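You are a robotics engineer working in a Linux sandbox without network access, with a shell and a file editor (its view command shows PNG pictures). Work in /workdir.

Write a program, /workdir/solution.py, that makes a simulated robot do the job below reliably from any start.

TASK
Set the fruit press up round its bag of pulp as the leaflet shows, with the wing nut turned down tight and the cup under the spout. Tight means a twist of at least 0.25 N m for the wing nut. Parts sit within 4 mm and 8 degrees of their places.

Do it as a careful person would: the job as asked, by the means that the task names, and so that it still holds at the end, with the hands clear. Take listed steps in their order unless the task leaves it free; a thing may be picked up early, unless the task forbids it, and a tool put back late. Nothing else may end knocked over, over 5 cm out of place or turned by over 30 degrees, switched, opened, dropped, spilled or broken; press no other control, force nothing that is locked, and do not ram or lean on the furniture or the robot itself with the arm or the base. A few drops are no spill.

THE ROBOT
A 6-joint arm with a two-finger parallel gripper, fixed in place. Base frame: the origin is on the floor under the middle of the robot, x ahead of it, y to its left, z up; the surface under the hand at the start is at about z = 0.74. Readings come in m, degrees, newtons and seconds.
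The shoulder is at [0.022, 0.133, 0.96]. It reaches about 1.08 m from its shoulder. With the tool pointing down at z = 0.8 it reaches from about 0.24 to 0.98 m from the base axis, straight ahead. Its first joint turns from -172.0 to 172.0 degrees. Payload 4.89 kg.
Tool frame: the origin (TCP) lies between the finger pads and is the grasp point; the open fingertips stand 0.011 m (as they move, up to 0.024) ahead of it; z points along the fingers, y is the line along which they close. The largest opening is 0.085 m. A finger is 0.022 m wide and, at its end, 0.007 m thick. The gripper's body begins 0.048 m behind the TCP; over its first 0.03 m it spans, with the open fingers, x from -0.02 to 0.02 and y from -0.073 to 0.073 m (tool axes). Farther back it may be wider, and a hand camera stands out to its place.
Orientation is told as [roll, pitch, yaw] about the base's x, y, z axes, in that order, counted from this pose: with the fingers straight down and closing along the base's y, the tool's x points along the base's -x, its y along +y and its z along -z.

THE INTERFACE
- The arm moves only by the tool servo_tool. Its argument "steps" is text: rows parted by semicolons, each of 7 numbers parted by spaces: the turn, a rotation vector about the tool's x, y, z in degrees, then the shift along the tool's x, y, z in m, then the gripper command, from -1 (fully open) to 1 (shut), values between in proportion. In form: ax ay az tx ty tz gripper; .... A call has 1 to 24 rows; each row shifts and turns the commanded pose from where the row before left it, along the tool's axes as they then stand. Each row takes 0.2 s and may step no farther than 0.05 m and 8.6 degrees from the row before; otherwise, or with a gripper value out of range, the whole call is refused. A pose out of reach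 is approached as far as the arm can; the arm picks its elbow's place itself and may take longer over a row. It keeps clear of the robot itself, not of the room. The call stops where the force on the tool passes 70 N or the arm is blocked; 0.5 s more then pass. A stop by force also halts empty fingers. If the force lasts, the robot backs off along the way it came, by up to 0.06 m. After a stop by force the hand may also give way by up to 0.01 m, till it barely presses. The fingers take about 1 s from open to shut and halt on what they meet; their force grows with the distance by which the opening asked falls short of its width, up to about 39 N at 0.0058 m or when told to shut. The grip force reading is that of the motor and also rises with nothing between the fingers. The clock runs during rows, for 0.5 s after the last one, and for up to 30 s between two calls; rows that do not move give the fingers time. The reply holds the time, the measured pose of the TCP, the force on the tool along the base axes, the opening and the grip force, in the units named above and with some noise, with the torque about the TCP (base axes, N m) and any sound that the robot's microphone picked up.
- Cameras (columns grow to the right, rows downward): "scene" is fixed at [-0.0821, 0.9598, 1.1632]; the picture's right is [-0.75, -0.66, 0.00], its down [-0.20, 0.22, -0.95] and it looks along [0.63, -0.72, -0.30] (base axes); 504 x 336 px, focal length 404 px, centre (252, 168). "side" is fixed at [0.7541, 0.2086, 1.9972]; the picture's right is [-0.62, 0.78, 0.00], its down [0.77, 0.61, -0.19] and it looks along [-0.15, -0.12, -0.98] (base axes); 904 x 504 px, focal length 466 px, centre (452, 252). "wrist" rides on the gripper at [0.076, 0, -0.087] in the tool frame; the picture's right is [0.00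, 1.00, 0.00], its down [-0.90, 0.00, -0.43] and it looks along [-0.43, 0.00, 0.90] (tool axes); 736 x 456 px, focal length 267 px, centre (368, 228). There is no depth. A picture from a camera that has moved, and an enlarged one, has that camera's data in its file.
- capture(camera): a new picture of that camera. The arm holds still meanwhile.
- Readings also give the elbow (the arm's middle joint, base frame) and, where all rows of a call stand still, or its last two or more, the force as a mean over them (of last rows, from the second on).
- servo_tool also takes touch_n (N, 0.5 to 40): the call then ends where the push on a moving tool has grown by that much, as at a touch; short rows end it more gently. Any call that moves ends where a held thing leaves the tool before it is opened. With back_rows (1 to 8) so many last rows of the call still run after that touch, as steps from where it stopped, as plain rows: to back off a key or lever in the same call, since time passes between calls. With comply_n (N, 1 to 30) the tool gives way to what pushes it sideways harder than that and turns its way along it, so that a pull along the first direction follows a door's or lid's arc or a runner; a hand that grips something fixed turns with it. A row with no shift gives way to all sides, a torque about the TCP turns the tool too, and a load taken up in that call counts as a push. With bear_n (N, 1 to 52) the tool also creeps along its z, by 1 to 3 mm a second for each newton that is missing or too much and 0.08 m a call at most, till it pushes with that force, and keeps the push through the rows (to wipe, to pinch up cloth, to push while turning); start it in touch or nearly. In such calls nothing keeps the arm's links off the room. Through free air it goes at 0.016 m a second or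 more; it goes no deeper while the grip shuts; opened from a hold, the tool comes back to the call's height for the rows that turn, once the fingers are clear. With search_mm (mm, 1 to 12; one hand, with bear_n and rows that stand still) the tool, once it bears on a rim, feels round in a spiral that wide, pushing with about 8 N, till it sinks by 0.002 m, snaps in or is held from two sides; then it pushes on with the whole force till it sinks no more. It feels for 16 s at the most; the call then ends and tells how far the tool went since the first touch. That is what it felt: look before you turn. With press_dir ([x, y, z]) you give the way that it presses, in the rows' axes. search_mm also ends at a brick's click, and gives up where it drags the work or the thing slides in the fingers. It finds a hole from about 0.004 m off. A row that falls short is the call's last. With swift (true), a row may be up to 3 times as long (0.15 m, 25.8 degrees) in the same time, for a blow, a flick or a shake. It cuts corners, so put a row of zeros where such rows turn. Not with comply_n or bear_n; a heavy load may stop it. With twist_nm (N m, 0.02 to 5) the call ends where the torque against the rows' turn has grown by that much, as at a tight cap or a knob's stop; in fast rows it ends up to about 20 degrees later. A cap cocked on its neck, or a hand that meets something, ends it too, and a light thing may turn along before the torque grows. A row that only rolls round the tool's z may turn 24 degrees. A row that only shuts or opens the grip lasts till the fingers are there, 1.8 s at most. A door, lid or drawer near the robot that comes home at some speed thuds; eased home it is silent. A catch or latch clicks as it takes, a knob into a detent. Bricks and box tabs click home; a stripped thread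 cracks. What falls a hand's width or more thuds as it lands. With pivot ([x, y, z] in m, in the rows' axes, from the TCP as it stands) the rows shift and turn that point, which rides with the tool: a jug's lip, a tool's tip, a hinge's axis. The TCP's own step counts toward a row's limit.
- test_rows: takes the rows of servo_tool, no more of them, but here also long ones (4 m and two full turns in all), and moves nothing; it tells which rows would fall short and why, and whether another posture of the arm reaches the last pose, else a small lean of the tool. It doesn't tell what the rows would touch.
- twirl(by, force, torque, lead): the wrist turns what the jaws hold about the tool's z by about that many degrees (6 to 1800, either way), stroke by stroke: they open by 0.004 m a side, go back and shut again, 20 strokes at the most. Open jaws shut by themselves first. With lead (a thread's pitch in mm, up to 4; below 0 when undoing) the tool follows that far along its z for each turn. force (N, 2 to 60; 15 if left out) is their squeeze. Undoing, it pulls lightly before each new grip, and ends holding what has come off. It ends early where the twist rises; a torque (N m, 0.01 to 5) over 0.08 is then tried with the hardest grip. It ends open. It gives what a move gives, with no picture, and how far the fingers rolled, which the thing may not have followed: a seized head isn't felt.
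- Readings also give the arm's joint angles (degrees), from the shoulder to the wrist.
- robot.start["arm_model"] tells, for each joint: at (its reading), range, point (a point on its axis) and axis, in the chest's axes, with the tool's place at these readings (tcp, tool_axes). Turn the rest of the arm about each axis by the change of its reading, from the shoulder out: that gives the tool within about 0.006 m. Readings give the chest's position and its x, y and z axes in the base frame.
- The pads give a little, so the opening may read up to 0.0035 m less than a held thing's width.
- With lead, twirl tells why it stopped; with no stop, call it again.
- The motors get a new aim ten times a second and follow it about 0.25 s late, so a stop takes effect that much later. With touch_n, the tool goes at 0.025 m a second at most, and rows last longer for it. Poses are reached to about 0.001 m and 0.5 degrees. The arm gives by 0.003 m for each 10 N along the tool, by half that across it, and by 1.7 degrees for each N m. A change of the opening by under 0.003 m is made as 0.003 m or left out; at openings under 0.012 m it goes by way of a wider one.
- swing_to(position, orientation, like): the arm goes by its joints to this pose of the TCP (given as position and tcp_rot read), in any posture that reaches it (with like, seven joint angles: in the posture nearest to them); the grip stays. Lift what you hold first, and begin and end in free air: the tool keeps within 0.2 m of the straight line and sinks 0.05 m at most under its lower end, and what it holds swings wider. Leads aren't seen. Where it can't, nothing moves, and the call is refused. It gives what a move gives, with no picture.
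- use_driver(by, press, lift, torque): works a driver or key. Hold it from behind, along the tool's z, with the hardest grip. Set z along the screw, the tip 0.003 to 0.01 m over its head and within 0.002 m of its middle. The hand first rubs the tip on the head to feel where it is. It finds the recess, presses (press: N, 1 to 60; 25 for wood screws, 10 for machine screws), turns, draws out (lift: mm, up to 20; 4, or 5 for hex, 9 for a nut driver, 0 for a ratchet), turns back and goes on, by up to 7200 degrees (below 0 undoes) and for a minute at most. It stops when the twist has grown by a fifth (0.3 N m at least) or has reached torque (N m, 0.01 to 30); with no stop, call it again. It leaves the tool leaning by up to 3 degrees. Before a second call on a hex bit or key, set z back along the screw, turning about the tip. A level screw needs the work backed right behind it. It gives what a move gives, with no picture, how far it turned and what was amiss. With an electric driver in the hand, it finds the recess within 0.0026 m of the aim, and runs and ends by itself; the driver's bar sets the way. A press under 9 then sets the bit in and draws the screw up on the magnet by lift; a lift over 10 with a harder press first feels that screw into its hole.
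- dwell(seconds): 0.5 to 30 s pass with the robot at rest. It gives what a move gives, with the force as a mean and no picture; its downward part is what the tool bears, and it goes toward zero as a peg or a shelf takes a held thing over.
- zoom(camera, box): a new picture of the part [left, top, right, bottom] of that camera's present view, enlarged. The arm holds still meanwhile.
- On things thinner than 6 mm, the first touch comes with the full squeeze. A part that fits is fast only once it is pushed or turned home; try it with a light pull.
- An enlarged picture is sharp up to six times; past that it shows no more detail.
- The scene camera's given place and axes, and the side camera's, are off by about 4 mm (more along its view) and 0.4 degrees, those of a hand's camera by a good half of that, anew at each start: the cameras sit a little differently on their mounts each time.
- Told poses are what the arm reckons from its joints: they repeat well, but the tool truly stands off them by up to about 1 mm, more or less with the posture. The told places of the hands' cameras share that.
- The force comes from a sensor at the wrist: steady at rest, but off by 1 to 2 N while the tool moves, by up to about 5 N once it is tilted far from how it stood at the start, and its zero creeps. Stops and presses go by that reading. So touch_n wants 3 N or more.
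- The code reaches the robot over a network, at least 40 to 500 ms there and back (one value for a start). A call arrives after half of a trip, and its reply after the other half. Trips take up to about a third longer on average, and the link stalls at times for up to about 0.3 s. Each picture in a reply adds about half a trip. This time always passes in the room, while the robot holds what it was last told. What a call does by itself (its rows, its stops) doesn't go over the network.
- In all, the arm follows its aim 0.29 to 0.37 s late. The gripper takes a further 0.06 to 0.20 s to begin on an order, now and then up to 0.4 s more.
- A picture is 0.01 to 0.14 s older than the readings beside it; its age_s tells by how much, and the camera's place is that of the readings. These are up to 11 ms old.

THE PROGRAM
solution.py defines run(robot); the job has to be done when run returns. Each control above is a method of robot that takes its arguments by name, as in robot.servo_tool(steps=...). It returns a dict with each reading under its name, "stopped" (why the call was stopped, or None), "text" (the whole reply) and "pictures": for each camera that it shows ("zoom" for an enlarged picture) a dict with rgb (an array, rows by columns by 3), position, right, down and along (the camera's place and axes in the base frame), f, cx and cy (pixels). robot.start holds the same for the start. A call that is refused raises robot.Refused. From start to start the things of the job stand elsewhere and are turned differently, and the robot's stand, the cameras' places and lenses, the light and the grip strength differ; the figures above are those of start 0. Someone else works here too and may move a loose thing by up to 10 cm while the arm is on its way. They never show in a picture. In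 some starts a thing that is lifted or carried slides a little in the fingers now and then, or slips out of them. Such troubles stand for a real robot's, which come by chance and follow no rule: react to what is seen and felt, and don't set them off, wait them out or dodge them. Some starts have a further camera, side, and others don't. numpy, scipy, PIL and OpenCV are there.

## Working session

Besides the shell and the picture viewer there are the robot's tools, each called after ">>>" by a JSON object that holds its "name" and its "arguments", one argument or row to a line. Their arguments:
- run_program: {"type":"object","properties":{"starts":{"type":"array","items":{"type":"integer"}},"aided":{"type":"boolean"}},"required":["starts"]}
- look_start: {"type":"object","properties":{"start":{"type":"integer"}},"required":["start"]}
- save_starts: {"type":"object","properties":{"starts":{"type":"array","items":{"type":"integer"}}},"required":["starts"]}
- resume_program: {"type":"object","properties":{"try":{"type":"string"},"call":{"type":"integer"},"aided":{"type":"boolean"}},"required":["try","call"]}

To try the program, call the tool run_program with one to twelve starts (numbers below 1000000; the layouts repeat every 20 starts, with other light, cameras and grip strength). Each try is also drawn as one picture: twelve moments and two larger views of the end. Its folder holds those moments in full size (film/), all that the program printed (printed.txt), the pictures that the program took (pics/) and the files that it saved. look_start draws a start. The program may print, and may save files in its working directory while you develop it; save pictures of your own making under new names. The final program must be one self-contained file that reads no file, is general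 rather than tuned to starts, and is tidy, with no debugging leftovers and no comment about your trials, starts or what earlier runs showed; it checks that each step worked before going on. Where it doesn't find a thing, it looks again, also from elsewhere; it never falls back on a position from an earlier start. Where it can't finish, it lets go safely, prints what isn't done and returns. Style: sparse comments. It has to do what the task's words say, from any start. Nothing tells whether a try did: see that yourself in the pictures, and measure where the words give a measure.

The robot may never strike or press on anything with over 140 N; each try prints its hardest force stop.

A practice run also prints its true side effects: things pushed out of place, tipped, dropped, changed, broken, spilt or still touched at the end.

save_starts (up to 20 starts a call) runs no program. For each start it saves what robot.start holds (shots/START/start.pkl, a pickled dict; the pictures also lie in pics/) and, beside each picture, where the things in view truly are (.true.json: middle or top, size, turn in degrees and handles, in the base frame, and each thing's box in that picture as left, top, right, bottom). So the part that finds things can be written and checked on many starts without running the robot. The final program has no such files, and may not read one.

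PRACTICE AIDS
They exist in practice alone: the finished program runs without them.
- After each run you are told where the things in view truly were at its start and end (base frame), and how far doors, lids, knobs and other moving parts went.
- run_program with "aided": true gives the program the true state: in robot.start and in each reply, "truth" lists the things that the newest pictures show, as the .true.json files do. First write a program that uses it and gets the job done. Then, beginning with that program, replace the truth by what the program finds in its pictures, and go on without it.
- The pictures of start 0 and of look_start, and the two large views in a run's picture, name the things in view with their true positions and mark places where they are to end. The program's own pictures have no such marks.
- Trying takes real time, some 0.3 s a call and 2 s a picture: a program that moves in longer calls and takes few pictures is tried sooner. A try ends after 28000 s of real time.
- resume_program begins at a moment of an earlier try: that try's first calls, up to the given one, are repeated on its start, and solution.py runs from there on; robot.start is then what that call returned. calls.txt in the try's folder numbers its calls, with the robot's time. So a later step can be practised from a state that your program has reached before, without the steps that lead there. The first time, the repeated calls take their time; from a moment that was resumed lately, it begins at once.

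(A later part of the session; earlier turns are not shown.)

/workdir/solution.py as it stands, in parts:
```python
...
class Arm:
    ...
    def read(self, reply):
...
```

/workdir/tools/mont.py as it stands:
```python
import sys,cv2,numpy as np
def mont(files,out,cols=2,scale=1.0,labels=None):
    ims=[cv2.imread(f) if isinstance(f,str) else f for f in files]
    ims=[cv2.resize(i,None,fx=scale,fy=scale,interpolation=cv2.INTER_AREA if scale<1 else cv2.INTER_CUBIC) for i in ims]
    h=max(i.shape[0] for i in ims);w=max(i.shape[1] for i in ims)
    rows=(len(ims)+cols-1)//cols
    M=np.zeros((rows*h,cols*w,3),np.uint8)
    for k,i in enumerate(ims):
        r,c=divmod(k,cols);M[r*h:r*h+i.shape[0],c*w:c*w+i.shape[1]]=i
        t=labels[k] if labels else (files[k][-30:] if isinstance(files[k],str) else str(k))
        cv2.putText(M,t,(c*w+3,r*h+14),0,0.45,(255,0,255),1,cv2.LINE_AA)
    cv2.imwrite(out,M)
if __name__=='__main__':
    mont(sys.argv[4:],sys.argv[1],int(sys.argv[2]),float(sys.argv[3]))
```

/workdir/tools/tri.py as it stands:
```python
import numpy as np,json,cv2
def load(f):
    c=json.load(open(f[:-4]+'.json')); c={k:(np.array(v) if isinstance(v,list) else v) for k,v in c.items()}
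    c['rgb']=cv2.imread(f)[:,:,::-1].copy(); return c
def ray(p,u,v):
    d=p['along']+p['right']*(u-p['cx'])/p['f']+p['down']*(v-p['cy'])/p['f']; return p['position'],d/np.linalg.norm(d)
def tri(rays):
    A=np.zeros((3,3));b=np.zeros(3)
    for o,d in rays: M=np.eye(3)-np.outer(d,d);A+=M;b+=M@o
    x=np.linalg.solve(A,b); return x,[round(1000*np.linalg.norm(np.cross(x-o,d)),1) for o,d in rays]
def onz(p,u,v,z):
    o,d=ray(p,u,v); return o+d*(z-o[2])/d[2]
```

```bash
cd /workdir; cat src/i_hand.py
```

```text
# ---------------------------------------------------------------- picking and placing

WIDE, EASED = 0.016, 0.007
NEAR, ASKEW = 0.0034, 6.5
# A block that is hemmed in can be taken askew: it rolls up on an edge as the pads close.
CANTS = [(SAME, 0.0)] + [(block_roll(a), 0.0024) for a in (17, -17)]


def awkwardness(tools, shoulder):
    """Cost of tool poses by their lean, their camera's slant, the turn of the wrist and the stretch of the arm."""
    stretch = norm(tools[..., :3, 3] - 0.26 * tools[..., :3, 2] + 0.1 * EZ - shoulder)
    lean = np.degrees(np.arccos(np.clip(-tools[..., 2, 2], -1, 1)))
    slant = np.degrees(np.arccos(np.clip(0.43 * tools[..., 2, 0] - 0.9 * tools[..., 2, 2], -1, 1)))
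    wrist = wrap(np.degrees(np.arctan2(-tools[..., 0, 1], tools[..., 1, 1]) - np.arctan2(tools[..., 1, 3], tools[..., 0, 3])))
    cost = (lean / 32) ** 2 + (slant / 70) ** 2 + (wrist / 230) ** 4 + 2 * ramp(stretch, 0.85, 0.92) ** 2
    return np.where((lean > 72) | (stretch > 0.92), np.inf, cost)


def cheapest(costs, extra):
    """The index with the least cost plus extra(index), and that sum."""
    best = (None, np.inf)
    for k in np.argsort(costs):
        if costs[k] >= best[1] - 0.1:
            break
        total = costs[k] + extra(k)
        if total < best[1]:
            best = (k, total)
    return best


def retreat(kind, T, tool, width):
    """Poses by which the open fingers get off a thing at T, steeply or along their length, and up; or none."""
    for way in (unit(tool[2, :3] * (1, 0, 1)), -EZ):
        path = [tool @ pose(d * way) for d in (0.008, 0.016, 0.03, 0.045)]
        path += [raised(path[-1], dz) for dz in (0.03, 0.07)]
        if all(hand_gap(apply(inv(U) @ T, kind.cloud), width + EASED, 0.002) > 0.001 for U in path):
            return path
    return []


class Planner(Seeker):
    """Chooses grasps and spare places."""

    def clear(self, room, tool, width, margin):
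        return hand_corners(tool, width)[:, 2].min() > TABLE + 0.7 * margin and room.hand(tool, width, 0.002) >= margin

    def crowding(self, room, stops, margin):
        """Cost of passing through (tool pose, opening) stops; infinite where one isn't possible."""
        least, joints, bent = 0.008, None, 0.0
        if not all(self.clear(room, *stop, margin) for stop in stops):
            return np.inf
        for tool, _ in (stops[0], *stops[3:]):
            joints = self.arm.solve(tool, joints)
            if joints is None or room.links(self.arm.links(joints)) < 0.01:
                return np.inf
            bent = max(bent, ramp(abs(joints[5]), 155, 172))
        for tool, width in stops:
            least = room.hand(raised(tool, 0.006), width, least)
        return 2 * ramp(least, 0.008, 0.0015) ** 2 + bent

    def taking(self, room, T, grasp, margin=0.0017):
        """Crowding as a thing at T is gripped."""
        tool, width = T @ grasp.pose, grasp.width
        path = self.clear(room, tool, width, margin) and retreat(grasp.kind, T, tool, width)
        if not path:
            return np.inf
        return self.crowding(room, [(tool, width)] + [(U, width + WIDE) for U in (tool, *path[1::2])], margin)

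    def leaving(self, room, step, twin, grasp, grip, margin=0.0017):
        """Crowding as a thing with that pose in the hand is brought to a step's place and let go."""
        target, local, width = self.press.pose @ step.target, twin @ inv(grip), grasp.width
        tool = target @ local
        path = self.clear(room, tool, width + EASED, margin) and retreat(grasp.kind, target @ twin, tool, width)
        if not path:
            return np.inf
        stops = [(tool, width + EASED), (tool, width), (path[1], width + EASED), (path[3], width + EASED)]
        return self.crowding(room, stops + [(target @ offset @ local, width) for offset in step.way[::-1]], margin)

    def plan(self, thing, step, shunned):
        """The best (grasp, twin to pick it as, twin to place it as), or None."""
        options = [g for g in grasps_for(thing.kind) if g not in shunned and (g.cost < ROUGH or not step.kind)]
        tools = np.array([g.pose for g in options])[:, None]
        cants = CANTS if thing.kind is BLOCK else [(SAME, 0)]
        sources = np.array([inv(thing.pose) @ raised(thing.pose, dz) @ T @ twin
                            for T, dz in cants for twin in thing.kind.twins])
        picks = awkwardness(thing.pose @ sources @ tools, self.arm.shoulder)
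        picks += np.repeat([1.5 * (dz > 0) for _, dz in cants], len(thing.kind.twins))
        places = awkwardness(self.press.pose @ step.target @ step.twins @ tools, self.arm.shoulder)
        room, chosen = Room(self.others(thing), self.bounds), {}

        def extra(k):
            grasp = options[k]
            if not grasp.fits:
                return np.inf
            i, picking = cheapest(picks[k], lambda n: self.taking(room, thing.pose @ sources[n], grasp))
            if i is None:
                return np.inf
            j, placing = cheapest(places[k], lambda n: self.leaving(room, step, step.twins[n], grasp, inv(grasp.pose)))
            if j is not None:
                chosen[k] = (grasp, sources[i], step.twins[j])
            return picking + placing - picks[k].min() - places[k].min()

        k, _ = cheapest(np.array([g.cost for g in options]) + picks.min(1) + places.min(1), extra)
        return chosen.get(k)

    def spare_spots(self, thing):
        """Two free spots on the table."""
        spots = np.vstack([grid(self.press.pose, (-0.14, 0.12), ys, 0.02) for ys in ((-0.48, -0.2), (0.2, 0.48))])
        taken = np.vstack([apply(t.pose, t.kind.cloud[::4]) for t in self.others(thing)])
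        free = cKDTree(taken[:, :2]).query(spots[:, :2])[0] - thing.kind.mesh.radius
        costs = 4 * ramp(free, 0.1, 0) + norm(spots - thing.middle) + 3 * ramp(abs(norm(spots[:, :2]) - 0.6), 0.08, 0.4)
        costs[free < 0.012] = np.inf
        best = []
        while len(best) < 2 and np.isfinite(costs.min()):
            best.append(spots[costs.argmin()])
            costs[norm(spots - best[-1]) < 0.1] = np.inf
        return best

    def spare_steps(self, thing, lays, step=None):
        """Ways to put a thing on the table; with a step, only such as bring it nearer to that."""
        spots = apply(inv(self.press.pose), np.reshape(self.spare_spots(thing), (-1, 3))) * (1, 1, 0)
        for (lay, upright_then), p in product(lays, spots):
            turns = [yaw @ lay for yaw in SPUN[::2]]
            if step and not upright_then:
                turns = [T for T in turns if self.leads_on(thing, self.press.pose @ pose(p) @ T, step)]
            if turns:
                yield Step("spare place", None, p / MM, 0, [(0, 0, 25)], [T @ twin for T in turns for twin in thing.kind.twins])

    def leads_on(self, thing, T, step):
        """Whether a thing lying at T could go to the step's place or be laid a better way."""
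        before, thing.pose = thing.pose, T
        goals = chain([step], self.spare_steps(thing, thing.kind.lays(thing.kind.nearest_rest(T)[1])))
        found = step.kind is not thing.kind or any(self.plan(thing, goal, []) for goal in goals)
        thing.pose = before
        return found

    def choose(self, step, shunned):
        """The next transfer for a step, as (thing, step, plan). What lies astray on the press goes first;
        a thing that can't go straight to the step's place goes to a spare one."""
        target = apply(self.press.pose, step.target[:3, 3])
        strays = [t for t in self.loose() if t.middle[2] > TABLE + 0.06 and self.over_board(t.middle)]
        fitting = sorted((t for t in self.loose() if t.kind is step.kind), key=lambda t: norm(t.middle - target))
        things = sorted(strays, key=lambda t: -t.middle[2]) or fitting
        direct = [(t, step) for t in things if t in fitting and len(strays) < 2]
        spares = ((t, spare) for t in things
                  for spare in self.spare_steps(t, t.kind.lays(max(2, t.kind.nearest_rest(t.pose)[1] + 1)), step))
        for thing, goal in chain(direct, spares):
            plan = self.plan(thing, goal, shunned)
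            if plan:
                return thing, goal, plan
        raise Trouble(f"no {(things[0] if things else step).kind.name} is found that can be gripped")


class Handler(Planner):
    """Picks parts up and seats them."""

    def points_of(self, *things):
        return np.vstack([apply(t.pose, t.kind.mesh.points) for t in things])

    def recheck(self, thing):
        """Looks at a resting thing again; True if it is still about there."""
        if self.in_holder(thing):
            holder = self.of_kind(HOLDER)[0]
            local = inv(holder.pose) @ thing.pose
            merit, T = HOLDER.judge([self.look(self.points_of(holder, thing))], holder.pose, self.bodies(holder), 0.004)
            if merit > 0.35:
                holder.pose, thing.pose = T, T @ local
            return merit > 0.35
        merit, T = thing.kind.judge([self.look(self.points_of(thing))], thing.pose, self.bodies(thing), 0.005)
        if merit > 0.4:
            thing.pose = T
        return merit > 0.4

    def hover(self, thing, grasp, twin):
        """Where the hand waits before a grasp, and where it grips."""
        goal = thing.pose @ twin @ grasp.pose
        path = retreat(thing.kind, thing.pose @ twin, goal, grasp.width)
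        return path[3] if path else raised(goal, 0.045), goal

    def pick(self, thing, grasp, twin):
        arm = self.arm
        arm.command = jaw_command(grasp.width + WIDE)
        self.travel(self.hover(thing, grasp, twin)[0])
        if not self.recheck(thing):
            self.forget(self.of_kind(HOLDER)[0] if self.in_holder(thing) else thing)
            raise Trouble(f"the {thing.kind.name} has moved")
        above, goal = self.hover(thing, grasp, twin)
        self.trail = [above]
        if arm.follow(line(arm.tool, above, 0.01) + line(above, goal, 0.004) + [goal], touch_n=5):
            if gap(arm.tool, goal)[0] > 0.0006:
                self.move([goal, goal])
        elif gap(arm.tool, goal)[0] > 0.0025:
            raise Trouble(f"the fingers don't get round the {thing.kind.name}")
        arm.jaws(0)
        if not grasp.width - 0.0045 < arm.width < grasp.width + 0.004:
            arm.jaws(grasp.width + WIDE)
            self.forget(thing)
            raise Trouble(f"the {thing.kind.name} isn't in the fingers")
        self.held, self.grasp, self.trail = thing, grasp, []
        self.grip = inv(arm.tool) @ thing.pose @ twin
        self.grip[1, 3] = inv(grasp.pose)[1, 3]
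        self.lift()

    def lift(self):
        """Raises the held thing, first drawing it out if it lies under the tray or the spout."""
        points = apply(inv(self.press.pose) @ self.held.pose, self.held.kind.cloud)
        outward = unit(points.mean(0) * (1, 1, 0))
        for distance in np.arange(0, 0.2, 0.005):
            x, y, z = (points + distance * outward).T
            if z.min() > 0.05 or not np.any((np.hypot(x, y) < 0.1) | ((np.abs(x - 0.1) < 0.046) & (np.abs(y) < 0.016))):
                break
        if distance:
            low = raised(self.arm.tool, 0.003)
            self.move([low] + line(low, pose(self.press.pose[:3, :3] @ outward * distance) @ low, 0.005), touch_n=10)
        self.move(line(self.arm.tool, raised(self.arm.tool, 0.03), 0.008))

    def sight_load(self, view):
        thing, pads = self.held, self.arm.tool @ self.grasp.pads
        merit, thing.pose = track(view, thing.kind, thing.pose, pads, self.bodies(thing))
        self.grip = inv(self.arm.tool) @ thing.pose
        return merit

    def sight_press(self, view):
        """The press as it appears from this posture of the arm."""
        stiffness = slack(SAME, (1.2, 1.2, 0.6), (0.05, 0.05, 0.2))
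        return fit([view], PRESS.mesh, self.press.pose, stiffness, self.bodies(self.press), 0.003)[0]

    def sight_place(self, view, step):
        """Where the held thing belongs; pins and plates go by the basket as it stands."""
        if step.kind is None:
            return self.press.pose @ step.target
        place = self.sight_press(view) @ step.target
        if step.kind not in (PIN, PLATE):
            return place
        halves = [inv(place) @ fit([view], BASKET.mesh, t.pose, lying(BASKET, t.pose, 1.5, 1), self.bodies(t), 0.003)[0]
                  for t in self.of_kind(BASKET)]
        if step.kind is PLATE:
            wall = max(halves, key=lambda T: T[0, 0])
            return place @ shift(*np.clip(0.5 * wall[:2, 3] + (0.0004, 0), -0.001, 0.001))
        eyes = [min(apply(T, [(0.011, 0.0836, 0), (0.011, -0.0836, 0)]), key=lambda p: abs(p[1])) for T in halves]
        return place @ spot(*np.mean(eyes, 0)[:2], 0, wrap(bearing(eyes[0] - eyes[1]), 180))

    def sight(self, step):
        """Sees the held thing and its place in one picture."""
        self.held.pose = self.arm.tool @ self.grip
        near = apply(self.press.pose @ step.target, [(x, y, -0.02) for x in (-0.1, 0.1) for y in (-0.1, 0.1)])
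        view = self.look(np.vstack([near, self.points_of(self.held), self.on_press(0, 0, 0.07) if step.kind else near]))
        self.sight_load(view)
        return self.sight_place(view, step)

    def lower(self, entry, goal):
        """Goes straight down over `entry`, and over to the goal just above it; how far above it something is felt."""
        drop = self.arm.tool[2, 3] - goal[2, 3]
        heights = [drop]
        while heights[-1] > -0.007:
            heights.append(heights[-1] - (0.004 if 0.008 < heights[-1] < drop - 0.012 else 0.0014))
        aside = (entry - goal)[:3, 3] * (1, 1, 0)
        self.arm.follow([pose(h * EZ + aside * ramp(h, 0.003, 0.007)) @ goal for h in heights[1:]], touch_n=4)
        if not self.holding():
            raise Trouble(f"the {self.held.kind.name} left the fingers")
        return self.arm.tool[2, 3] - goal[2, 3]

    def aim(self, step, twin):
        """The held thing's place as seen from here, provided that the hand can still put it there."""
        place = self.sight(step)
        room = Room(self.others(self.held), self.bounds)
        if np.isinf(self.leaving(room, step, twin, self.grasp, self.grip, 0.0002)):
            raise Trouble(f"the {self.held.kind.name} has slid too far")
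        return place

    def bring(self, step, twin):
        """Carries the held thing along the step's way, up to the last point over its place."""
        self.travel(self.press.pose @ step.target @ step.way[0] @ twin @ inv(self.grip))
        for offset in step.way[1:]:
            self.trail.append(self.arm.tool)
            goal = self.aim(step, twin) @ offset @ twin @ inv(self.grip)
            self.move(line(self.arm.tool, goal, 0.004) + [goal], touch_n=5)

    def seat(self, step, twin):
        """Lowers the held thing home; where it catches, it is eased up and tried a little aside."""
        arm = self.arm
        self.trail.append(arm.tool)
        for x, y in [(0, 0), (0, 0), (-1, 0), (1, 0), (0, 1), (0, -1), (-1, 1), (1, -1), (1, 1), (-1, -1)]:
            place = self.aim(step, twin) @ shift(1.3 * MM * x, 1.3 * MM * y)
            entry, goal = (place @ offset @ twin @ inv(self.grip) for offset in (step.way[-1], SAME))
            entry = raised(entry, arm.tool[2, 3] - entry[2, 3])
            self.move(line(arm.tool, entry, 0.003) + [entry], touch_n=5)
            if self.lower(entry, goal) < step.slack:
                return
            self.move([raised(arm.tool, 0.005)] * 2)
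        raise Trouble(f"the {step.name} doesn't go home")

    def release(self):
        arm, thing, path = self.arm, self.held, []
        if thing:
            thing.pose = arm.tool @ self.grip
            path = retreat(thing.kind, thing.pose, arm.tool, self.grasp.width)
            arm.jaws(self.grasp.width + EASED)
        self.held, self.trail = None, []
        self.withdraw(path[3] if path else raised(arm.tool, 0.045))

    def put_down(self):
        """Lays the held thing on a spare place, as nearly upright as the grip allows."""
        room, local, kind = Room(self.others(self.held), self.bounds), inv(self.grip), self.held.kind
        for spare in self.spare_steps(self.held, [*kind.lays(), (kind.rests[0][0], True)]):
            costs = awkwardness(self.press.pose @ spare.target @ spare.twins @ local, self.arm.shoulder)
            k, _ = cheapest(costs, lambda n: self.leaving(room, spare, spare.twins[n], self.grasp, self.grip, 0.0005))
            if k is not None:
                self.bring(spare, spare.twins[k])
                self.seat(spare, spare.twins[k])
                return self.release()
        raise Trouble(f"there is no place for the {self.held.kind.name}")

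    def misfit(self, view, thing):
        """How far (m, degrees) a placed thing is seen to be off, taken to rest level, and how surely."""
        kind, press = thing.kind, self.sight_press(view)
        place = press @ thing.step.target
        off = inv(place) @ thing.pose
        guess = place @ (turn(EZ, bearing(off[:3, 0])) if kind.spins else min(kind.twins, key=lambda t: gap(off, t)[1]))
        guess[:2, 3] += (thing.middle - apply(guess, kind.mesh.middle))[:2]
        T, support = fit([view], kind.mesh, guess, lying(kind, guess, 3, 4), self.bodies(thing), 0.004)
        if support > 0.5:
            thing.pose = self.press.pose @ inv(press) @ T
        return *kind.miss(T, place), support

    def inspect(self, things):
        """Looks at placed things; those that aren't seen in their places are looked for anew."""
        view = self.look(np.vstack([self.points_of(*things), self.points_of(self.press)[::40]]))
        for thing in things:
            if view.sees(apply(thing.pose, thing.kind.skin), self.bodies(thing)).mean() > 0.2:
                off, turned, support = self.misfit(view, thing)
                if off > NEAR or turned > ASKEW or support < 0.4:
                    self.forget(thing)
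```

```bash
cd /workdir; cat src/j_job.py; cat tools/x_trace.py tools/x_drop.py tools/build.py; cat tools/dev.py
```

```text
# ---------------------------------------------------------------- the wing nut

PITCH, TIGHT, WING_PLAY = 0.002, 0.65, 60


class Screwer(Handler):
    def clockwise(self, nut, degrees, stride, sink=0.0):
        axis, turns = pose(nut.pose[:3, 3]), np.linspace(0, degrees, 1 + int(np.ceil(degrees / stride)))
        return [axis @ spot(0, 0, -sink * a / 360, -a) @ inv(axis) @ self.arm.tool for a in [*turns[1:], degrees, degrees]]

    def sight_nut(self, nut):
        """Measures the nut's height and turn on the spindle."""
        view = self.look(self.points_of(nut, *self.of_kind(BASKET)))
        middle = (*self.sight_press(view)[:2, 3], nut.pose[2, 3])
        best = (0.0, nut.pose)
        for turned, dz in [(0, 0)] + [(a, dz) for dz in (0, 0.006, -0.006) for a in range(0, 180, 15)]:
            if best[0] < 0.7:
                guess = raised(spot(*middle, bearing(nut.pose[:3, 0]) + turned), dz)
                T, support = fit([view], NUT.mesh, guess, slack(SAME, (1, 1, 2), (0.5, 0.5, 8)), self.bodies(nut), 0.005)
                best = max(best, (support * NUT.colour([view], T, self.bodies(nut)), T), key=lambda b: b[0])
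        if best[0] < 0.4:
            raise Trouble("the wing nut isn't seen on the spindle")
        nut.pose = spot(*best[1][:3, 3], bearing(best[1][:3, 0]))

    def straddle(self, nut, width):
        """Brings the open fingers down beside the hub, with the wrist wound back."""
        arm, self.grasp = self.arm, grasps_for(NUT)[0]

        def goal():
            poses = [nut.pose @ twin @ self.grasp.pose for twin in ENDS]
            return min(poses, key=lambda T: np.inf if arm.solve(T) is None else (arm.solve(T)[5] + 160) % 360)

        arm.command = jaw_command(width)
        for _ in range(2):
            self.travel(raised(goal(), 0.04))
            self.sight_nut(nut)
            if gap(arm.tool, goal())[1] < 10:
                return self.move(line(arm.tool, goal(), 0.005) + [goal()], touch_n=6)
        raise Trouble("the fingers don't get beside the wing nut")

    def turn_hub(self, nut):
        """One stroke with the hub in the fingers; True if the nut ran freely."""
        arm = self.arm
        free = arm.follow(self.clockwise(nut, max(120 - arm.joints[5], 2), 7.5, 1.5 * PITCH), twist_nm=0.15)
        nut.pose = arm.tool @ self.grip
        return free

    def push_wings(self, nut):
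        """One stroke with the open fingers on the wings, since the pads would slip on the hub; True if tight."""
        arm = self.arm
        rest, start, tight = arm.moment[2], arm.joints[5], False
        for _ in range(int((160 - start) / 6)):
            arm.follow(self.clockwise(nut, 6, 2), twist_nm=2 * TIGHT)
            tight = arm.moment[2] - rest > TIGHT
            if tight:
                break
        nut.pose = nut.pose @ turn(EZ, -max(arm.joints[5] - start - WING_PLAY, 0))
        self.withdraw(arm.tool @ turn(EZ, -20))
        return tight

    def screw_down(self, nut, step):
        """Runs the nut down by its hub and tightens it; True if it is tight on the washer."""
        seat, bears, troubles = (self.press.pose @ step.target)[2, 3], False, 0
        for _ in range(30):
            try:
                self.straddle(nut, 0.06 if bears else grasps_for(NUT)[0].width + WIDE)
                height = nut.pose[2, 3] - seat
                tight = bears and height < 0.004 and self.push_wings(nut)
                if not bears:
                    self.arm.jaws(0)
                    self.held, self.grip = nut, inv(self.arm.tool) @ nut.pose
                    bears = not self.turn_hub(nut) or height < -0.001
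                bears = bears and height < 0.004
                self.release()
                if tight:
                    return True
            except Trouble:
                self.release()
                troubles += 1
                if troubles > 3:
                    break
        return False


# ---------------------------------------------------------------- the job

class Job(Screwer):
    def __init__(self, robot):
        super().__init__(robot)
        self.shunned = []

    def undone(self):
        return [step for step in STEPS if all(t.step is not step for t in self.things)]

    def let_go(self):
        """Backs out the way it came and puts down what is still held."""
        arm = self.arm
        for _ in range(3):
            arm.follow([arm.tool] * 3)
            if self.held and not self.holding():
                self.held.pose = arm.tool @ self.grip
                self.forget(self.held)
                self.held = None
            while self.trail:
                arm.follow(line(arm.tool, self.trail.pop(), 0.005), touch_n=12)
            if not self.held:
                return arm.jaws(max(arm.width + EASED, 0.06))
            with suppress(Trouble):
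                return self.put_down()
        self.set_down()

    def set_down(self):
        """Lowers the held thing onto whatever is under it and lets go."""
        arm, thing = self.arm, self.held
        arm.follow(line(arm.tool, raised(arm.tool, TABLE - self.lowest(arm.tool)), 0.005), touch_n=4)
        self.release()
        self.forget(thing)

    def check_press(self):
        """Looks whether the cup and the newest layers are still in their places."""
        placed = sorted((t for t in self.things if t.step), key=lambda t: STEPS.index(t.step))
        newest = [t for t in placed[1:] if t.kind is placed[-1].kind and t.kind is not NUT]
        for things, x in ((newest, 0), (placed[:1], 0.15)):
            if things and self.go_see(self.on_press(x, 0, things[0].middle[2] - TABLE), 0.36, self.back, 20):
                self.inspect(things)
        for thing in newest:
            if any(s.kind is thing.kind and s.target[2, 3] < thing.step.target[2, 3] for s in self.undone()):
                thing.step = None

    def in_place(self, step):
        """A loose thing that lies in a step's place already, or None."""
        place = self.press.pose @ step.target
        for thing in self.loose():
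            if thing.kind is step.kind:
                up = np.clip(thing.pose[2, 3] - place[2, 3], 0, step.slack) if step.kind is NUT else 0
                off, turned = thing.kind.miss(thing.pose, raised(place, up))
                if off < NEAR and turned < ASKEW:
                    return thing
        return None

    def transfer(self, step):
        """Takes one thing to a spare place or to the step's; in that case it is returned."""
        thing, goal, (grasp, taken, twin) = self.choose(step, self.shunned)
        before = thing.middle
        try:
            self.pick(thing, grasp, taken)
            self.bring(goal, twin)
            self.seat(goal, twin)
            if goal.kind is NUT:
                self.turn_hub(thing)
            self.release()
            if goal is step:
                return thing
            self.forget(thing)
        except Trouble:
            self.let_go()
        self.look_round(thing.middle)
        if any(norm(t.middle - before) < 0.005 for t in self.of_kind(thing.kind)):
            self.shunned.append(grasp)
        if self.over_board(thing.middle, 0.06):
            self.check_press()
        return None

    def advance(self, step):
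        """One attempt at a step."""
        if step.kind in self.missing():
            self.look_round(self.on_press(0, 0))
        found = self.in_place(step)
        thing = found or self.transfer(step)
        if thing and step.kind is not NUT:
            thing.step = step
            if not found:
                self.inspect([t for t in self.of_kind(step.kind) if t.step and t.step.target[2, 3] == step.target[2, 3]
                              and norm(t.middle - thing.middle) < 0.1])
        elif thing and self.screw_down(thing, step):
            thing.step = step
            self.check_press()
        elif thing:
            self.forget(thing)

    def work(self):
        self.find_press()
        self.find_leaflet()
        self.survey()
        tries, troubles = Counter(), 0
        while self.undone():
            step = self.undone()[0]
            tries[step] += 1
            if tries[step] > 12:
                raise Trouble(f"the {step.name} doesn't get into its place")
            try:
                self.advance(step)
            except Trouble:
                troubles += 1
                if troubles > 4:
                    raise
                self.let_go()
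                self.shunned.clear()
                for thing in [t for t in self.loose() if t.kind is step.kind and not self.in_holder(t)]:
                    self.forget(thing)

    def stand_clear(self):
        if self.held or self.trail:
            self.let_go()
        above = self.over(self.arm.tool, 0.33)
        if above is not None and self.is_free(line(self.arm.tool, above, 0.02)[1:], Room(self.things, []), 0.001):
            self.withdraw(above)


def run(robot):
    job = Job(robot)
    try:
        job.work()
    except (Trouble, robot.Refused) as trouble:
        print(f"Stopped: {trouble}.")
    with suppress(Trouble, robot.Refused):
        job.stand_clear()
    left = ", ".join(step.name for step in job.undone())
    print(f"Not done: {left}." if left else "The press is set up, its wing nut tight and the cup under the spout.")
import pickle,time,traceback
LOG=[]; HOOKS=[]
def log(*a): LOG.append(' '.join(str(x) for x in a))
def mm(v,d=1): return np.round(np.asarray(v,float)*1000,d).tolist()
def dd(A,B):
    d=inv(A)@B; return f'{mm(d[:3,3])}{np.round(np.degrees(untwist(d)[3:]),1).tolist()}'.replace(' ','')
class Rec:
    def __init__(s,r): s.r=r; s.start=r.start; s.Refused=r.Refused; s.n=0; s.calls=[]; s.truth=None; s.job=None
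    def __getattr__(s,name):
        def f(**k):
            s.n+=1; r=getattr(s.r,name)(**k); s.truth=r.get('truth') or s.truth
            s.calls.append((name,k,{a:b for a,b in r.items() if a!='pictures'}))
            if name=='test_rows' and 'row' in str(r.get('would fall short')): log('   ',s.n,'TEST',r['text'][:200])
            if name in('servo_tool','dwell'):
                extra={a:b for a,b in k.items() if a!='steps'}; snd=[f'{a}={b}' for a,b in r.items() if 'sound' in a or 'heard' in a]
                if (r['stopped'] and 'force on the tool changed' not in r['stopped']) or snd: log('   ',s.n,f"t{r['clock']:.0f}",extra,'STOP' ,str(r['stopped'])[11:60],'z',mm(r['position'][2]-.74),'F',r['force'],'M',r['moment'],'w',mm(r['width']),*snd)
            return r
        return f
def traced(job,rec):
    def wrapm(name,after):
        old=getattr(job,name,None)
        if old is None: return
        def f(*a,**k):
            pre=dict(grip=job.grip,t=time.time(),poses={t:t.pose for t in job.things})
            try: r=old(*a,**k)
            except Trouble as e:
                if not getattr(e,'logged',0): log('  !',rec.n,name,type(e).__name__,str(e)[:120]); e.logged=1
                raise
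            m=after(r,pre,*a,**k)
            if m: log(' ',rec.n,name,m)
            return r
        setattr(job,name,f)
    def off(t):
        c=[x for x in rec.truth or [] if t.kind.name in x['name']]
        if not c: return ''
        x=min(c,key=lambda x:norm(x['centre']-t.middle)); return f'T{mm(x["centre"]-t.middle,0)}tilt{x["tilt"]}'.replace(' ','')
    def plan(r,pre,thing,step,*a,**k):
        target=job.press.pose@step.target
        if job.__dict__.get('ahead'): return
        if r is None: return f'none {step.name} {time.time()-pre["t"]:.1f}s'
        g,i,j=r[:3]; A,B=thing.pose@i@g.pose,target@j@g.pose
        return f'{"SPARE "*(step.kind is None)}w{mm(g.width)} at{mm((g.pose@g.pads)[:3,3],0)} bite{mm(lead(g.width)-g.pads[2,3])} lean {angle(A[:3,2],-EZ):.0f}/{angle(B[:3,2],-EZ):.0f} {time.time()-pre["t"]:.1f}s'
    wrapm('plan',plan); lo=job.leads_on
    def leads(*a):
        job.ahead=1; r=lo(*a); job.ahead=0; return r
    job.leads_on=leads
    wrapm('recheck',lambda r,pre,t,*a,**k:f'{r} {dd(pre["poses"][t],t.pose)}')
    wrapm('pick',lambda r,pre,*a,**k:f'w{mm(job.arm.width)} F{job.arm.force.tolist()}')
    wrapm('sight_load',lambda r,pre,*a,**k:f'{r:.2f} {dd(job.grasp.pads@SAME,job.grip@job.grasp.pose@job.grasp.pads)} {off(job.held)}')
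    wrapm('sight_place',lambda r,pre,v,st,*a,**k:dd(job.press.pose@st.target,r))
    wrapm('lower',lambda r,pre,*a,**k:mm(r))
    wrapm('misfit',lambda r,pre,v,t,*a,**k:f'{t.kind.name[:6]} {mm(r[0])} {r[1]:.1f} {r[2]:.2f} at{mm(apply(inv(job.press.pose),t.middle))} {off(t)}')
    wrapm('push_wings',lambda r,pre,n,*a,**k:f'{r} M{max(c[2]["moment"][2] for c in rec.calls[-4:])}')
    wrapm('review',lambda r,pre,*a,**k:(lambda g:g and f'gone {g}')([t.kind.name for t in pre["poses"] if t not in job.things]))
    wrapm('straddle',lambda r,pre,n,*a,**k:f'nut{mm(apply(inv(job.press.pose),n.pose[:3,3]))} w{mm(job.arm.width)} j{job.arm.joints[5]}')
    wrapm('survey',lambda r,pre,*a,**k:f'missing {[k.name for k in job.missing()]} lens {dd(pose((0.076,0,-0.087),(turn(EY,-25.5)@turn(EZ,90))[:3,:3]),job.lens)} press {mm(job.press.pose[:3,3])} {job.back:.1f} leaf {len(job.of_kind(LEAFLET))}')
    for name in ('travel','move','bring','withdraw','sight_nut','release','seat','pick','lower','put_down','choose','aim'): wrapm(name,lambda *a,**k:None)
    old=job.advance
    def do(step,*a,**k): log('==',rec.n,step.name); return old(step,*a,**k)
    job.advance=do
    def desc(kind,T): r=kind.nearest_rest(T); return f'{mm(apply(inv(job.press.pose)@T,kind.mesh.middle),0)}r{r[1]}+{r[0]:.0f}'.replace(' ','').replace('.0','')
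    wrapm('locate',lambda r,pre,v,kind,*a,**k:f'{kind.name[:9]} '+' '.join(f'{m:.2f}{desc(kind,T)}' for m,T in r[:1]+[x for x in r[1:] if gap(x[1],r[0][1])[0]>.004][:2])+f' {time.time()-pre["t"]:.0f}s')
    wrapm('recover',lambda r,pre,kind,*a,**k:f'{r} '+(desc(kind,job.things[-1].pose)+off(job.things[-1]) if r else ''))
    wrapm('in_place',lambda r,pre,*a,**k:r and 'yes')
    look=job.look; job.shots=[]
    def lk(*a,**k):
        v=look(*a,**k); job.shots.append(dict(n=rec.n,tool=job.arm.tool,width=job.arm.width,lens=job.lens,grey=job.grey,things=[(t.kind.name,t.pose) for t in job.things],held=job.things.index(job.held) if job.held else None)); return v
    job.look=lk
def run(robot):
    rec=Rec(robot); job=Job(rec); traced(job,rec)
    for h in HOOKS: h(job,rec)
    try: job.work(); job.stand_clear()
    except KeyboardInterrupt: log("END")
    except Exception: log(traceback.format_exc()[-900:]); print('EXC',traceback.format_exc()[-100:])
    print('troubles:',sum(' ! ' in l for l in LOG))
    open('log.txt','w').write('\n'.join(LOG)+'\n'); pickle.dump(dict(calls=rec.calls,shots=job.shots,start={k:v for k,v in robot.start.items() if k!='pictures'},things=[(t.kind.name,t.pose) for t in job.things]),open('rec.pkl','wb'))
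    return job
# practice only: lets go of parts on the way, to try the recovery
def drops(job,rec):
    rng=np.random.default_rng(int(abs(np.sum(rec.start['pictures']['wrist']['rgb'][::37,::41].astype(int))))); plain=job.travel; used=set()
    def travel(goal,route=None):
        left=job.undone()
        if not job.held or job.held.kind.name not in DROP or left[0] in used or rng.random()>DROP[job.held.kind.name]:
            if job.held: used.add(left[0])
            return plain(goal,route)
        used.add(left[0]); arm=job.arm; across,down=job.route(goal) or job.route(goal,.05); path=across+down; job.trail=[]
        k=int(rng.integers(0,len(path)-2)); s=max(0,k-12); tail=(path[k:]+[path[-1]]*4)[:3]
        if s: arm.follow(path[:s])
        first=[arm.tool]+path[s:k]; text='; '.join(x for x in (rows(first,arm.command),rows([first[-1]]+tail,jaw_command(arm.width+.02))) if x)
        at=apply(inv(job.press.pose)@tail[0]@job.grip,job.held.kind.mesh.points); log('  DROP',rec.n,job.held.kind.name,f'row {k}/{len(path)} at',mm(at.mean(0)[:2],0),'low',mm(at[:,2].min(),0))
        arm.read(rec.servo_tool(steps=text)); arm.jaws(arm.width+.02); arm.jaws(0); job.move([arm.tool])
    job.travel=travel; old=job.advance
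    def advance(step):
        if STEPS.index(step)>=UPTO: raise KeyboardInterrupt
        return old(step)
    job.advance=advance
HOOKS.append(drops)
import sys,glob
src=''.join(open(f).read() for f in sorted(glob.glob('/workdir/src/*.py'))).rstrip()+'\n'
for f in sys.argv[1:]: src+='\n\n'+open(f).read()
open('/workdir/solution.py','w').write(src)
import sys,pickle,json,glob,time,os
sys.path.insert(0,'/workdir/tools')
for f in sorted(glob.glob('/workdir/src/*.py')): exec(compile(open(f).read(),f,'exec'))
from tri import load
from mont import mont
np.set_printoptions(precision=4,suppress=True,linewidth=160)
KINDS={'basket half':BASKET,'locking pin':PIN,'half moon plate':PLATE,'press block':BLOCK,'pressure disc':DISC,'thrust washer':WASHER,'enamel cup':CUP,'wing nut':NUT,'pin holder':HOLDER}
def truepose(t):
    k=KINDS[t['name']]; x,y,z=t['centre']; z0=t['foot_top_z'][0]
    if k is BASKET: return k,spot(x,y,z0,t['yaw']+90)@shift(-0.0385)
    if k is PLATE: return k,spot(x,y,z0,t['yaw']+90)@shift(-0.031)
    if k is PIN: return k,spot(x,y,z0+0.019,t['yaw']+90)
    return k,spot(x,y,z0,t['yaw'])
def draw(v,bodies,s=1,others=True):
    im=cv2.resize(np.clip(v.smooth[:,:,::-1],0,255).astype(np.uint8),None,fx=s,fy=s,interpolation=cv2.INTER_CUBIC)
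    for i,(m,T) in enumerate(bodies):
        p,a,r=v.outline(m,T,bodies[:i]+bodies[i+1:] if others else (),count=900)
        for q in (v.project(apply(T,p))+0.5)*s-0.5: cv2.circle(im,(int(q[0]*16),int(q[1]*16)),6,(0,255,0),-1,cv2.LINE_AA,4)
    return im
BY={k.name:k for k in [*KINDS.values(),PRESS,LEAFLET]}
def shots(run):
    d=pickle.load(open(f'/workdir/runs/{run}/rec.pkl','rb')); fs=sorted(f for f in glob.glob(f'/workdir/runs/{run}/pics/*.png') if not os.path.basename(f).startswith('000'))
    out={}
    for s,f in zip(d['shots'],fs): s['file']=f; out[s['n']]=s
    return out,d
L0=pose((0.076,0,-0.087),(turn(EY,-25.5)@turn(EZ,90))[:3,:3])
def viewof(s,lens=None):
    p=load(s['file'])
    if lens is None: lens=s['lens'] if 'lens' in s else inv(s['tool'])@camera_of(p)@s['mount']
    return View(p,s['tool'],s['width'],lens,s['grey'])
def bodiesof(s): return [(BY[n].mesh,T) for n,T in s['things']]
```

```bash
cd /workdir; python3 - <<'E'
s=open('tools/dev.py').read()
s=s.replace("fs=sorted(f for f in glob.glob(f'/workdir/runs/{run}/pics/*.png') if not os.path.basename(f).startswith('000'))","fs=sorted((f for f in glob.glob(f'/workdir/runs/{run}/pics/*.png') if not os.path.basename(f).startswith('000')),key=lambda f:int(os.path.basename(f).split('_')[0]))")
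open('tools/dev.py','w').write(s)
E
python3 tools/build.py; wc solution.py; python3 -c "import solution"; df -h /workdir | tail -1; du -sh runs
```

```text
 1946 11793 93795 solution.py
/dev/vda        252G  3.3G   78G   5% /
1.8G	runs
```

>>> {"name": "run_program", "arguments": {
  "starts": [100,101]
}}

```text
start 100: the program ran to its end; ended at 1193 s after 492 calls; force stops 0; side effects: none; picture: runs/017_start100/film.png
truly, at the start (base frame, m): basket half middle [0.672, 0.354, 0.784], turned -5.0 degrees; locking pin middle [0.457, -0.119, 0.769], turned -99.0 degrees; half moon plate middle [0.67, -0.09, 0.753], turned 86.0 degrees; basket half middle [0.45, 0.302, 0.784], turned 93.0 degrees; locking pin middle [0.464, -0.076, 0.769], turned -99.0 degrees; half moon plate middle [0.56, -0.114, 0.753], turned -87.0 degrees; press block middle [0.593, -0.422, 0.75], turned -148.0 degrees; press block middle [0.567, -0.36, 0.75], turned -175.0 degrees; press block middle [0.483, -0.221, 0.75], turned 8.0 degrees; press block middle [0.707, -0.239, 0.75], turned -146.0 degrees; pressure disc middle [0.754, 0.546, 0.749], turned -73.0 degrees; thrust washer middle [0.612, -0.222, 0.744], turned -156.0 degrees; enamel cup middle [0.489, 0.529, 0.761], turned -62.0 degrees; wing nut middle [0.5, 0.631, 0.753], turned -27.0 degrees; pin holder middle [0.46, -0.097, 0.752], turned -99.0 degrees
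truly, at the end (base frame, m): basket half middle [0.669, 0.1, 0.85], turned -90.0 degrees; locking pin middle [0.63, 0.017, 0.886], turned 89.0 degrees; half moon plate middle [0.663, 0.101, 0.873], turned -90.0 degrees; basket half middle [0.591, 0.101, 0.85], turned 90.0 degrees; locking pin middle [0.631, 0.184, 0.886], turned 89.0 degrees; half moon plate middle [0.598, 0.1, 0.873], turned 90.0 degrees; press block middle [0.605, 0.1, 0.916], turned -90.0 degrees; press block middle [0.654, 0.1, 0.916], turned -90.0 degrees; press block middle [0.629, 0.075, 0.896], turned 0.0 degrees; press block middle [0.63, 0.125, 0.896], turned -180.0 degrees; pressure disc middle [0.629, 0.1, 0.935], turned 50.0 degrees; thrust washer middle [0.629, 0.099, 0.948], turned -128.0 degrees; enamel cup middle [0.481, 0.1, 0.771], turned -88.0 degrees; wing nut middle [0.63, 0.1, 0.966], turned -45.0 degrees; pin holder middle [0.46, -0.097, 0.752], turned -99.0 degrees
The press is set up, its wing nut tight and the cup under the spout.

start 101: the program ran to its end; ended at 1051 s after 466 calls; force stops 0; side effects: none; picture: runs/017_start101/film.png
truly, at the start (base frame, m): basket half middle [0.711, 0.294, 0.784], turned 66.0 degrees; locking pin middle [0.457, -0.206, 0.769], turned -95.0 degrees; half moon plate middle [0.639, -0.204, 0.753], turned -101.0 degrees; basket half middle [0.561, 0.269, 0.784], turned -92.0 degrees; locking pin middle [0.461, -0.163, 0.769], turned -95.0 degrees; half moon plate middle [0.545, -0.18, 0.753], turned -86.0 degrees; press block middle [0.413, -0.395, 0.75], turned -76.0 degrees; press block middle [0.557, -0.335, 0.75], turned -176.0 degrees; press block middle [0.504, -0.409, 0.75], turned 117.0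 degrees; press block middle [0.702, -0.341, 0.75], turned 70.0 degrees; pressure disc middle [0.6, 0.463, 0.749], turned 94.0 degrees; thrust washer middle [0.687, -0.451, 0.744], turned 173.0 degrees; enamel cup middle [0.622, 0.577, 0.761], turned 98.0 degrees; wing nut middle [0.41, 0.316, 0.753], turned 66.0 degrees
truly, at the end (base frame, m): basket half middle [0.592, 0.05, 0.85], turned 90.0 degrees; locking pin middle [0.631, -0.033, 0.886], turned -91.0 degrees; half moon plate middle [0.598, 0.051, 0.873], turned 90.0 degrees; basket half middle [0.668, 0.05, 0.85], turned -90.0 degrees; locking pin middle [0.63, 0.134, 0.886], turned 89.0 degrees; half moon plate middle [0.662, 0.05, 0.873], turned -91.0 degrees; press block middle [0.605, 0.05, 0.916], turned 89.0 degrees; press block middle [0.63, 0.074, 0.896], turned 179.0 degrees; press block middle [0.655, 0.049, 0.916], turned -91.0 degrees; press block middle [0.63, 0.024, 0.896], turned 179.0 degrees; pressure disc middle [0.631, 0.049, 0.935], turned 47.0 degrees; thrust washer middle [0.629, 0.049, 0.948], turned -157.0 degrees; enamel cup middle [0.48, 0.05, 0.771], turned 53.0 degrees; wing nut middle [0.63, 0.05, 0.966], turned -63.0 degrees; pin holder middle [0.459, -0.184, 0.752], turned -95.0 degrees
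The press is set up, its wing nut tight and the cup under the spout.
```

View /workdir/runs/017_start100/film.png

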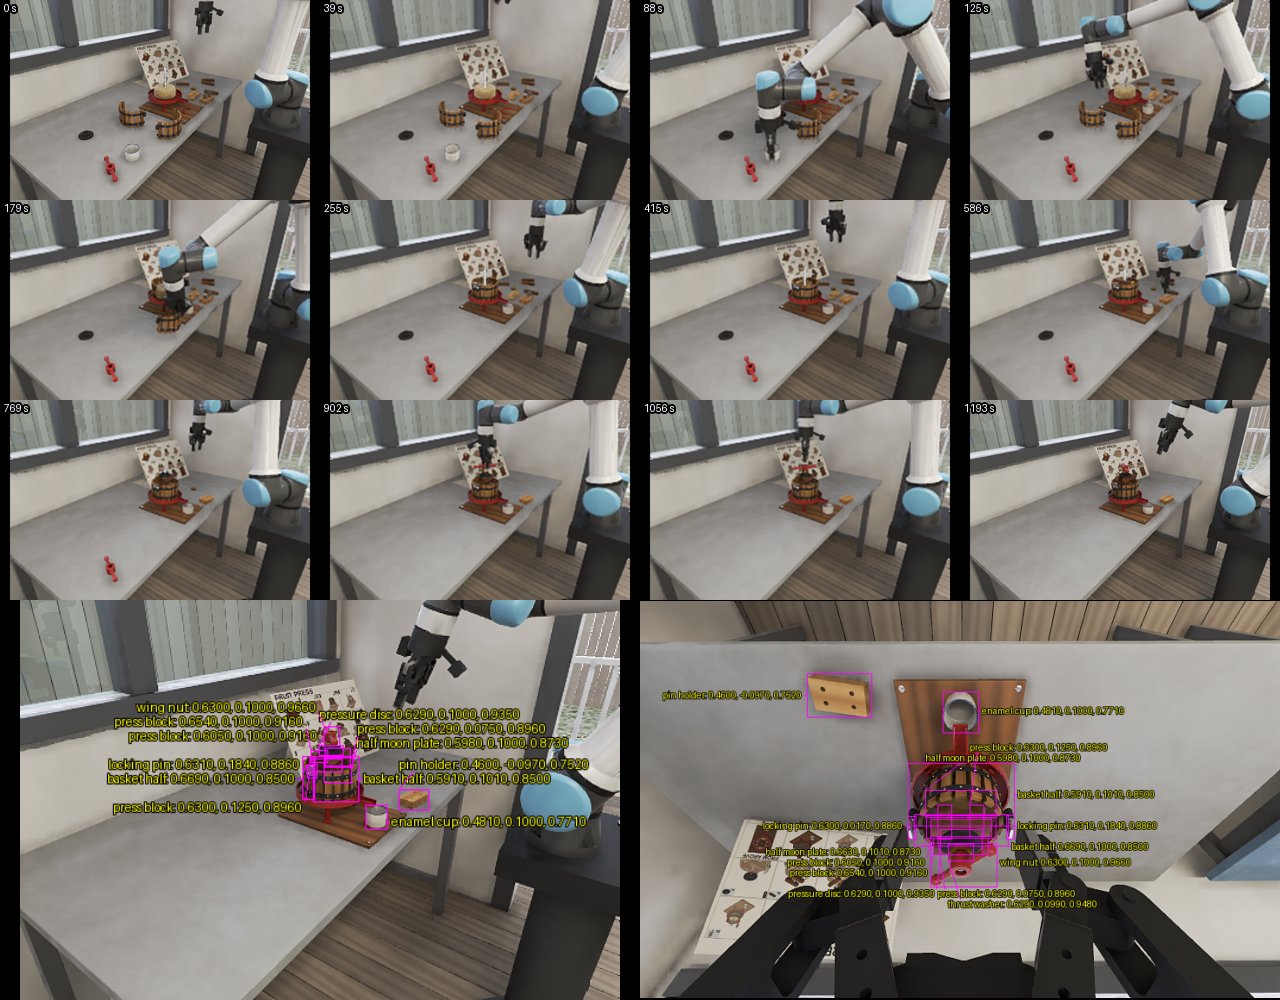

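```bash
cd /workdir; cp solution.py /workdir/tools/fallback_017.py; cat tools/lg.sh tools/brief.sh tools/dl.sh; ls runs | tr '\n' ' '; cat tools/runmock.py tools/planmock.py
```

```text
#!/bin/bash
# compact log: lg.sh run [from-pattern]
sed -n "/${2:-survey}/,\$p" /workdir/runs/$1/log.txt | sed -E "s/\.0\b//g; s/, /,/g; s/-0([],])/0\1/g; s/\{'touch_n': 4\} STOP row [0-9]+: the force on the tool changed by as[a-z ]*/touch/" | awk '/sight_load/{if(l2)print l2; l2=""; l="  "$1" L"$3$4$5;next} /sight_place/{p=$3;next} /^ +[0-9]+ t[0-9]+ touch /{next} /lower /&&!/==/{print l,"P"p,"low",$3;next} / pick /{next} {print}' | cut -c1-${3:-170}
#!/bin/bash
grep -e == -e plan -e '!' -e survey -e Error -e TEST $1 | cut -c1-130 | sed -E 's/^ *[0-9]+ //; s/\.0\b//g' | paste -sd' ' | sed 's/== /\n/g' | tr -s ' '
#!/bin/bash
# drop log: dl.sh run [max lines]
grep -e == -e DROP -e 'plan [wS]' -e '!' -e locate -e 'recover True' -e review -e in_place -e 'thud' -e END -e Error -e TEST /workdir/runs/$1/log.txt | grep -v 'left the fingers' | sed -E 's/\.0\b//g; s/, /,/g; s/ +/ /g; s/locate/L/; s/Trouble//; s/\{.*heard/heard/' | cut -c1-${3:-120} | head -${2:-30}
002_start0 003_start0 004_start0 005_start13 007_start0 007_start12 007_start9 008_start12 008_start18 008_start26 008_start4 008_start5 008_start9 009_start12 009_start15 009_start18 009_start26 009_start4 009_start9 010_start0 011_start0 012_start0 013_start1 013_start12 013_start13 013_start17 013_start2 013_start3 014_start1 014_start12 014_start13 014_start17 014_start2 014_start3 015_start1 015_start10 015_start11 015_start14 015_start16 015_start17 015_start19 015_start6 015_start7 015_start8 016_start12 016_start2 016_start3 016_start4 016_start5 016_start9 017_start100 017_start101 exec(open('/workdir/tools/dev.py').read());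 exec(open('/workdir/tools/mock.py').read()); exec(compile(open('/workdir/tools/x_trace.py').read(),'x_trace','exec'))
for k in map(int,sys.argv[1:]):
    os.makedirs(f'/tmp/mock{k}',exist_ok=True); os.chdir(f'/tmp/mock{k}'); LOG.clear(); t0=time.time(); m=Mock(k); job=run(m)
    print(k,f'done {sum(bool(t.step) for t in job.things)} t{m.t:.0f} calls{m.calls} pics{m.pics} real{time.time()-t0:.0f}',m.worst,flush=True)
# planmock.py kind:rest:n[:where] : planning only, with true places; a part of that kind lies in that rest at random spots
exec(open('/workdir/tools/dev.py').read()); exec(open('/workdir/tools/mock.py').read()); exec(compile(open('/workdir/tools/x_trace.py').read(),'x_trace','exec'))
Mock.shot_=Mock.shot; Mock.shot=lambda s,box=None: dict(rgb=np.zeros((456,736,3),np.uint8),position=(s.tool@s.lens)[:3,3],right=(s.tool@s.lens)[:3,0],down=(s.tool@s.lens)[:3,1],along=(s.tool@s.lens)[:3,2],f=266.6,cx=368,cy=228)
class Seer(Job):
    def sync(s):
        s.things=[]
        for t in s.m.things: u=Thing(t.kind,t.pose.copy()); u.step=t.step; u.true=t; s.things.append(u)
        s.press=s.things[0]
    def recheck(s,t): return True
    def sight(s,step): s.held.pose=s.m.held.pose; s.grip=inv(s.arm.tool)@s.held.pose if gap(s.grip,inv(s.arm.tool)@s.held.pose)[1]<5 else s.grip; return s.press.pose@step.target
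    def look_round(s,p,*a): s.go_see(np.r_[p[:2],TABLE],.3,s.back,12); s.sync()
    def check_press(s): pass
    def inspect(s,things):
        for t in things: t.true.step=t.step
    def screw_down(s,*a): return True
def trial(k,kind,r,seed,where,verbose=False):
    rng=np.random.default_rng(seed); LOG.clear(); t0=time.time(); m=Mock(k); rec=Rec(m); job=Seer(rec); job.m=m; traced(job,rec)
    pts=apply(inv(m.P),np.vstack([apply(t.pose,t.kind.mesh.points) for t in m.things]))
    for way in (-EX,EY,-EY): n=m.P[:3,:3]@way; job.bounds.append((n,n@m.P[:3,3]+max((pts@way).max()+.1,.4)))
    last=max(i for i,s in enumerate(STEPS) if s.kind is kind)
    for st in STEPS[:last]:
        t=next(t for t in m.things if t.kind is st.kind and not t.step); t.pose=m.P@st.target; t.step=st
    t=next(t for t in m.things if t.kind is kind and not t.step); job.sync(); room=Room([u for u in m.things if u is not t],[])
    for reach in np.linspace(.05,.3,900):
        T=spot(*((t.middle+(m.P[:3,3]-t.middle)*rng.random())[:2]+rng.uniform(-reach,reach,2)),.74,rng.uniform(0,360))@kind.rests[r][0]
        ob=job.over_board(apply(T,kind.cloud))
        if ob.all(): T=raised(T,.0096)
        elif ob.any(): continue
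        if room.load(apply(raised(T,.0),kind.cloud[apply(T,kind.cloud)[:,2]>.7545 if ob.all() else slice(None)]) if not ob.all() else apply(raised(T,.006),kind.cloud))>.004 and apply(inv(m.P)@T,kind.cloud)[:,0].max()<.235 and norm(apply(inv(m.P)@T,kind.mesh.middle)[:2])>.06 and (where!='t' or not ob.any()): break
    t.pose=T; job.sync(); at=mm(apply(inv(m.P),t.middle),0); err=''
    try:
        for n in range(6):
            if STEPS[last] in job.undone(): job.advance(STEPS[last])
    except Trouble as e: err=str(e)
    ok=STEPS[last] not in job.undone()
    plans=[l.split('plan ')[1].replace('.0','').replace(', ',',') if 'plan' in l else '!'+l.split('Trouble')[1][:40] for l in LOG if ('plan' in l and 'none' not in l) or '!' in l]
    return ok,f'{k}/{seed} {at} yaw{bearing((inv(m.P)@T)[:3,1]):.0f} {time.time()-t0:.0f}s '+' | '.join(plans)[:330],job,m
if __name__=='__main__':
  for a in sys.argv[1:]:
    name,r,n,*w=a.split(':'); kind=next(v for nm,v in BY.items() if name in nm and v not in(HOLDER,PRESS)); w=w[0] if w else ''
    res=[trial((7*i+3)%20,kind,int(r),i,w)[:2] for i in range(int(n))]
    print('#',kind.name,r,sum(o for o,_ in res),'/',n); 
    for i,(o,l) in enumerate(res):
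        if not o or i==0 or '!' in l: print('  ',o,l,flush=True)
```

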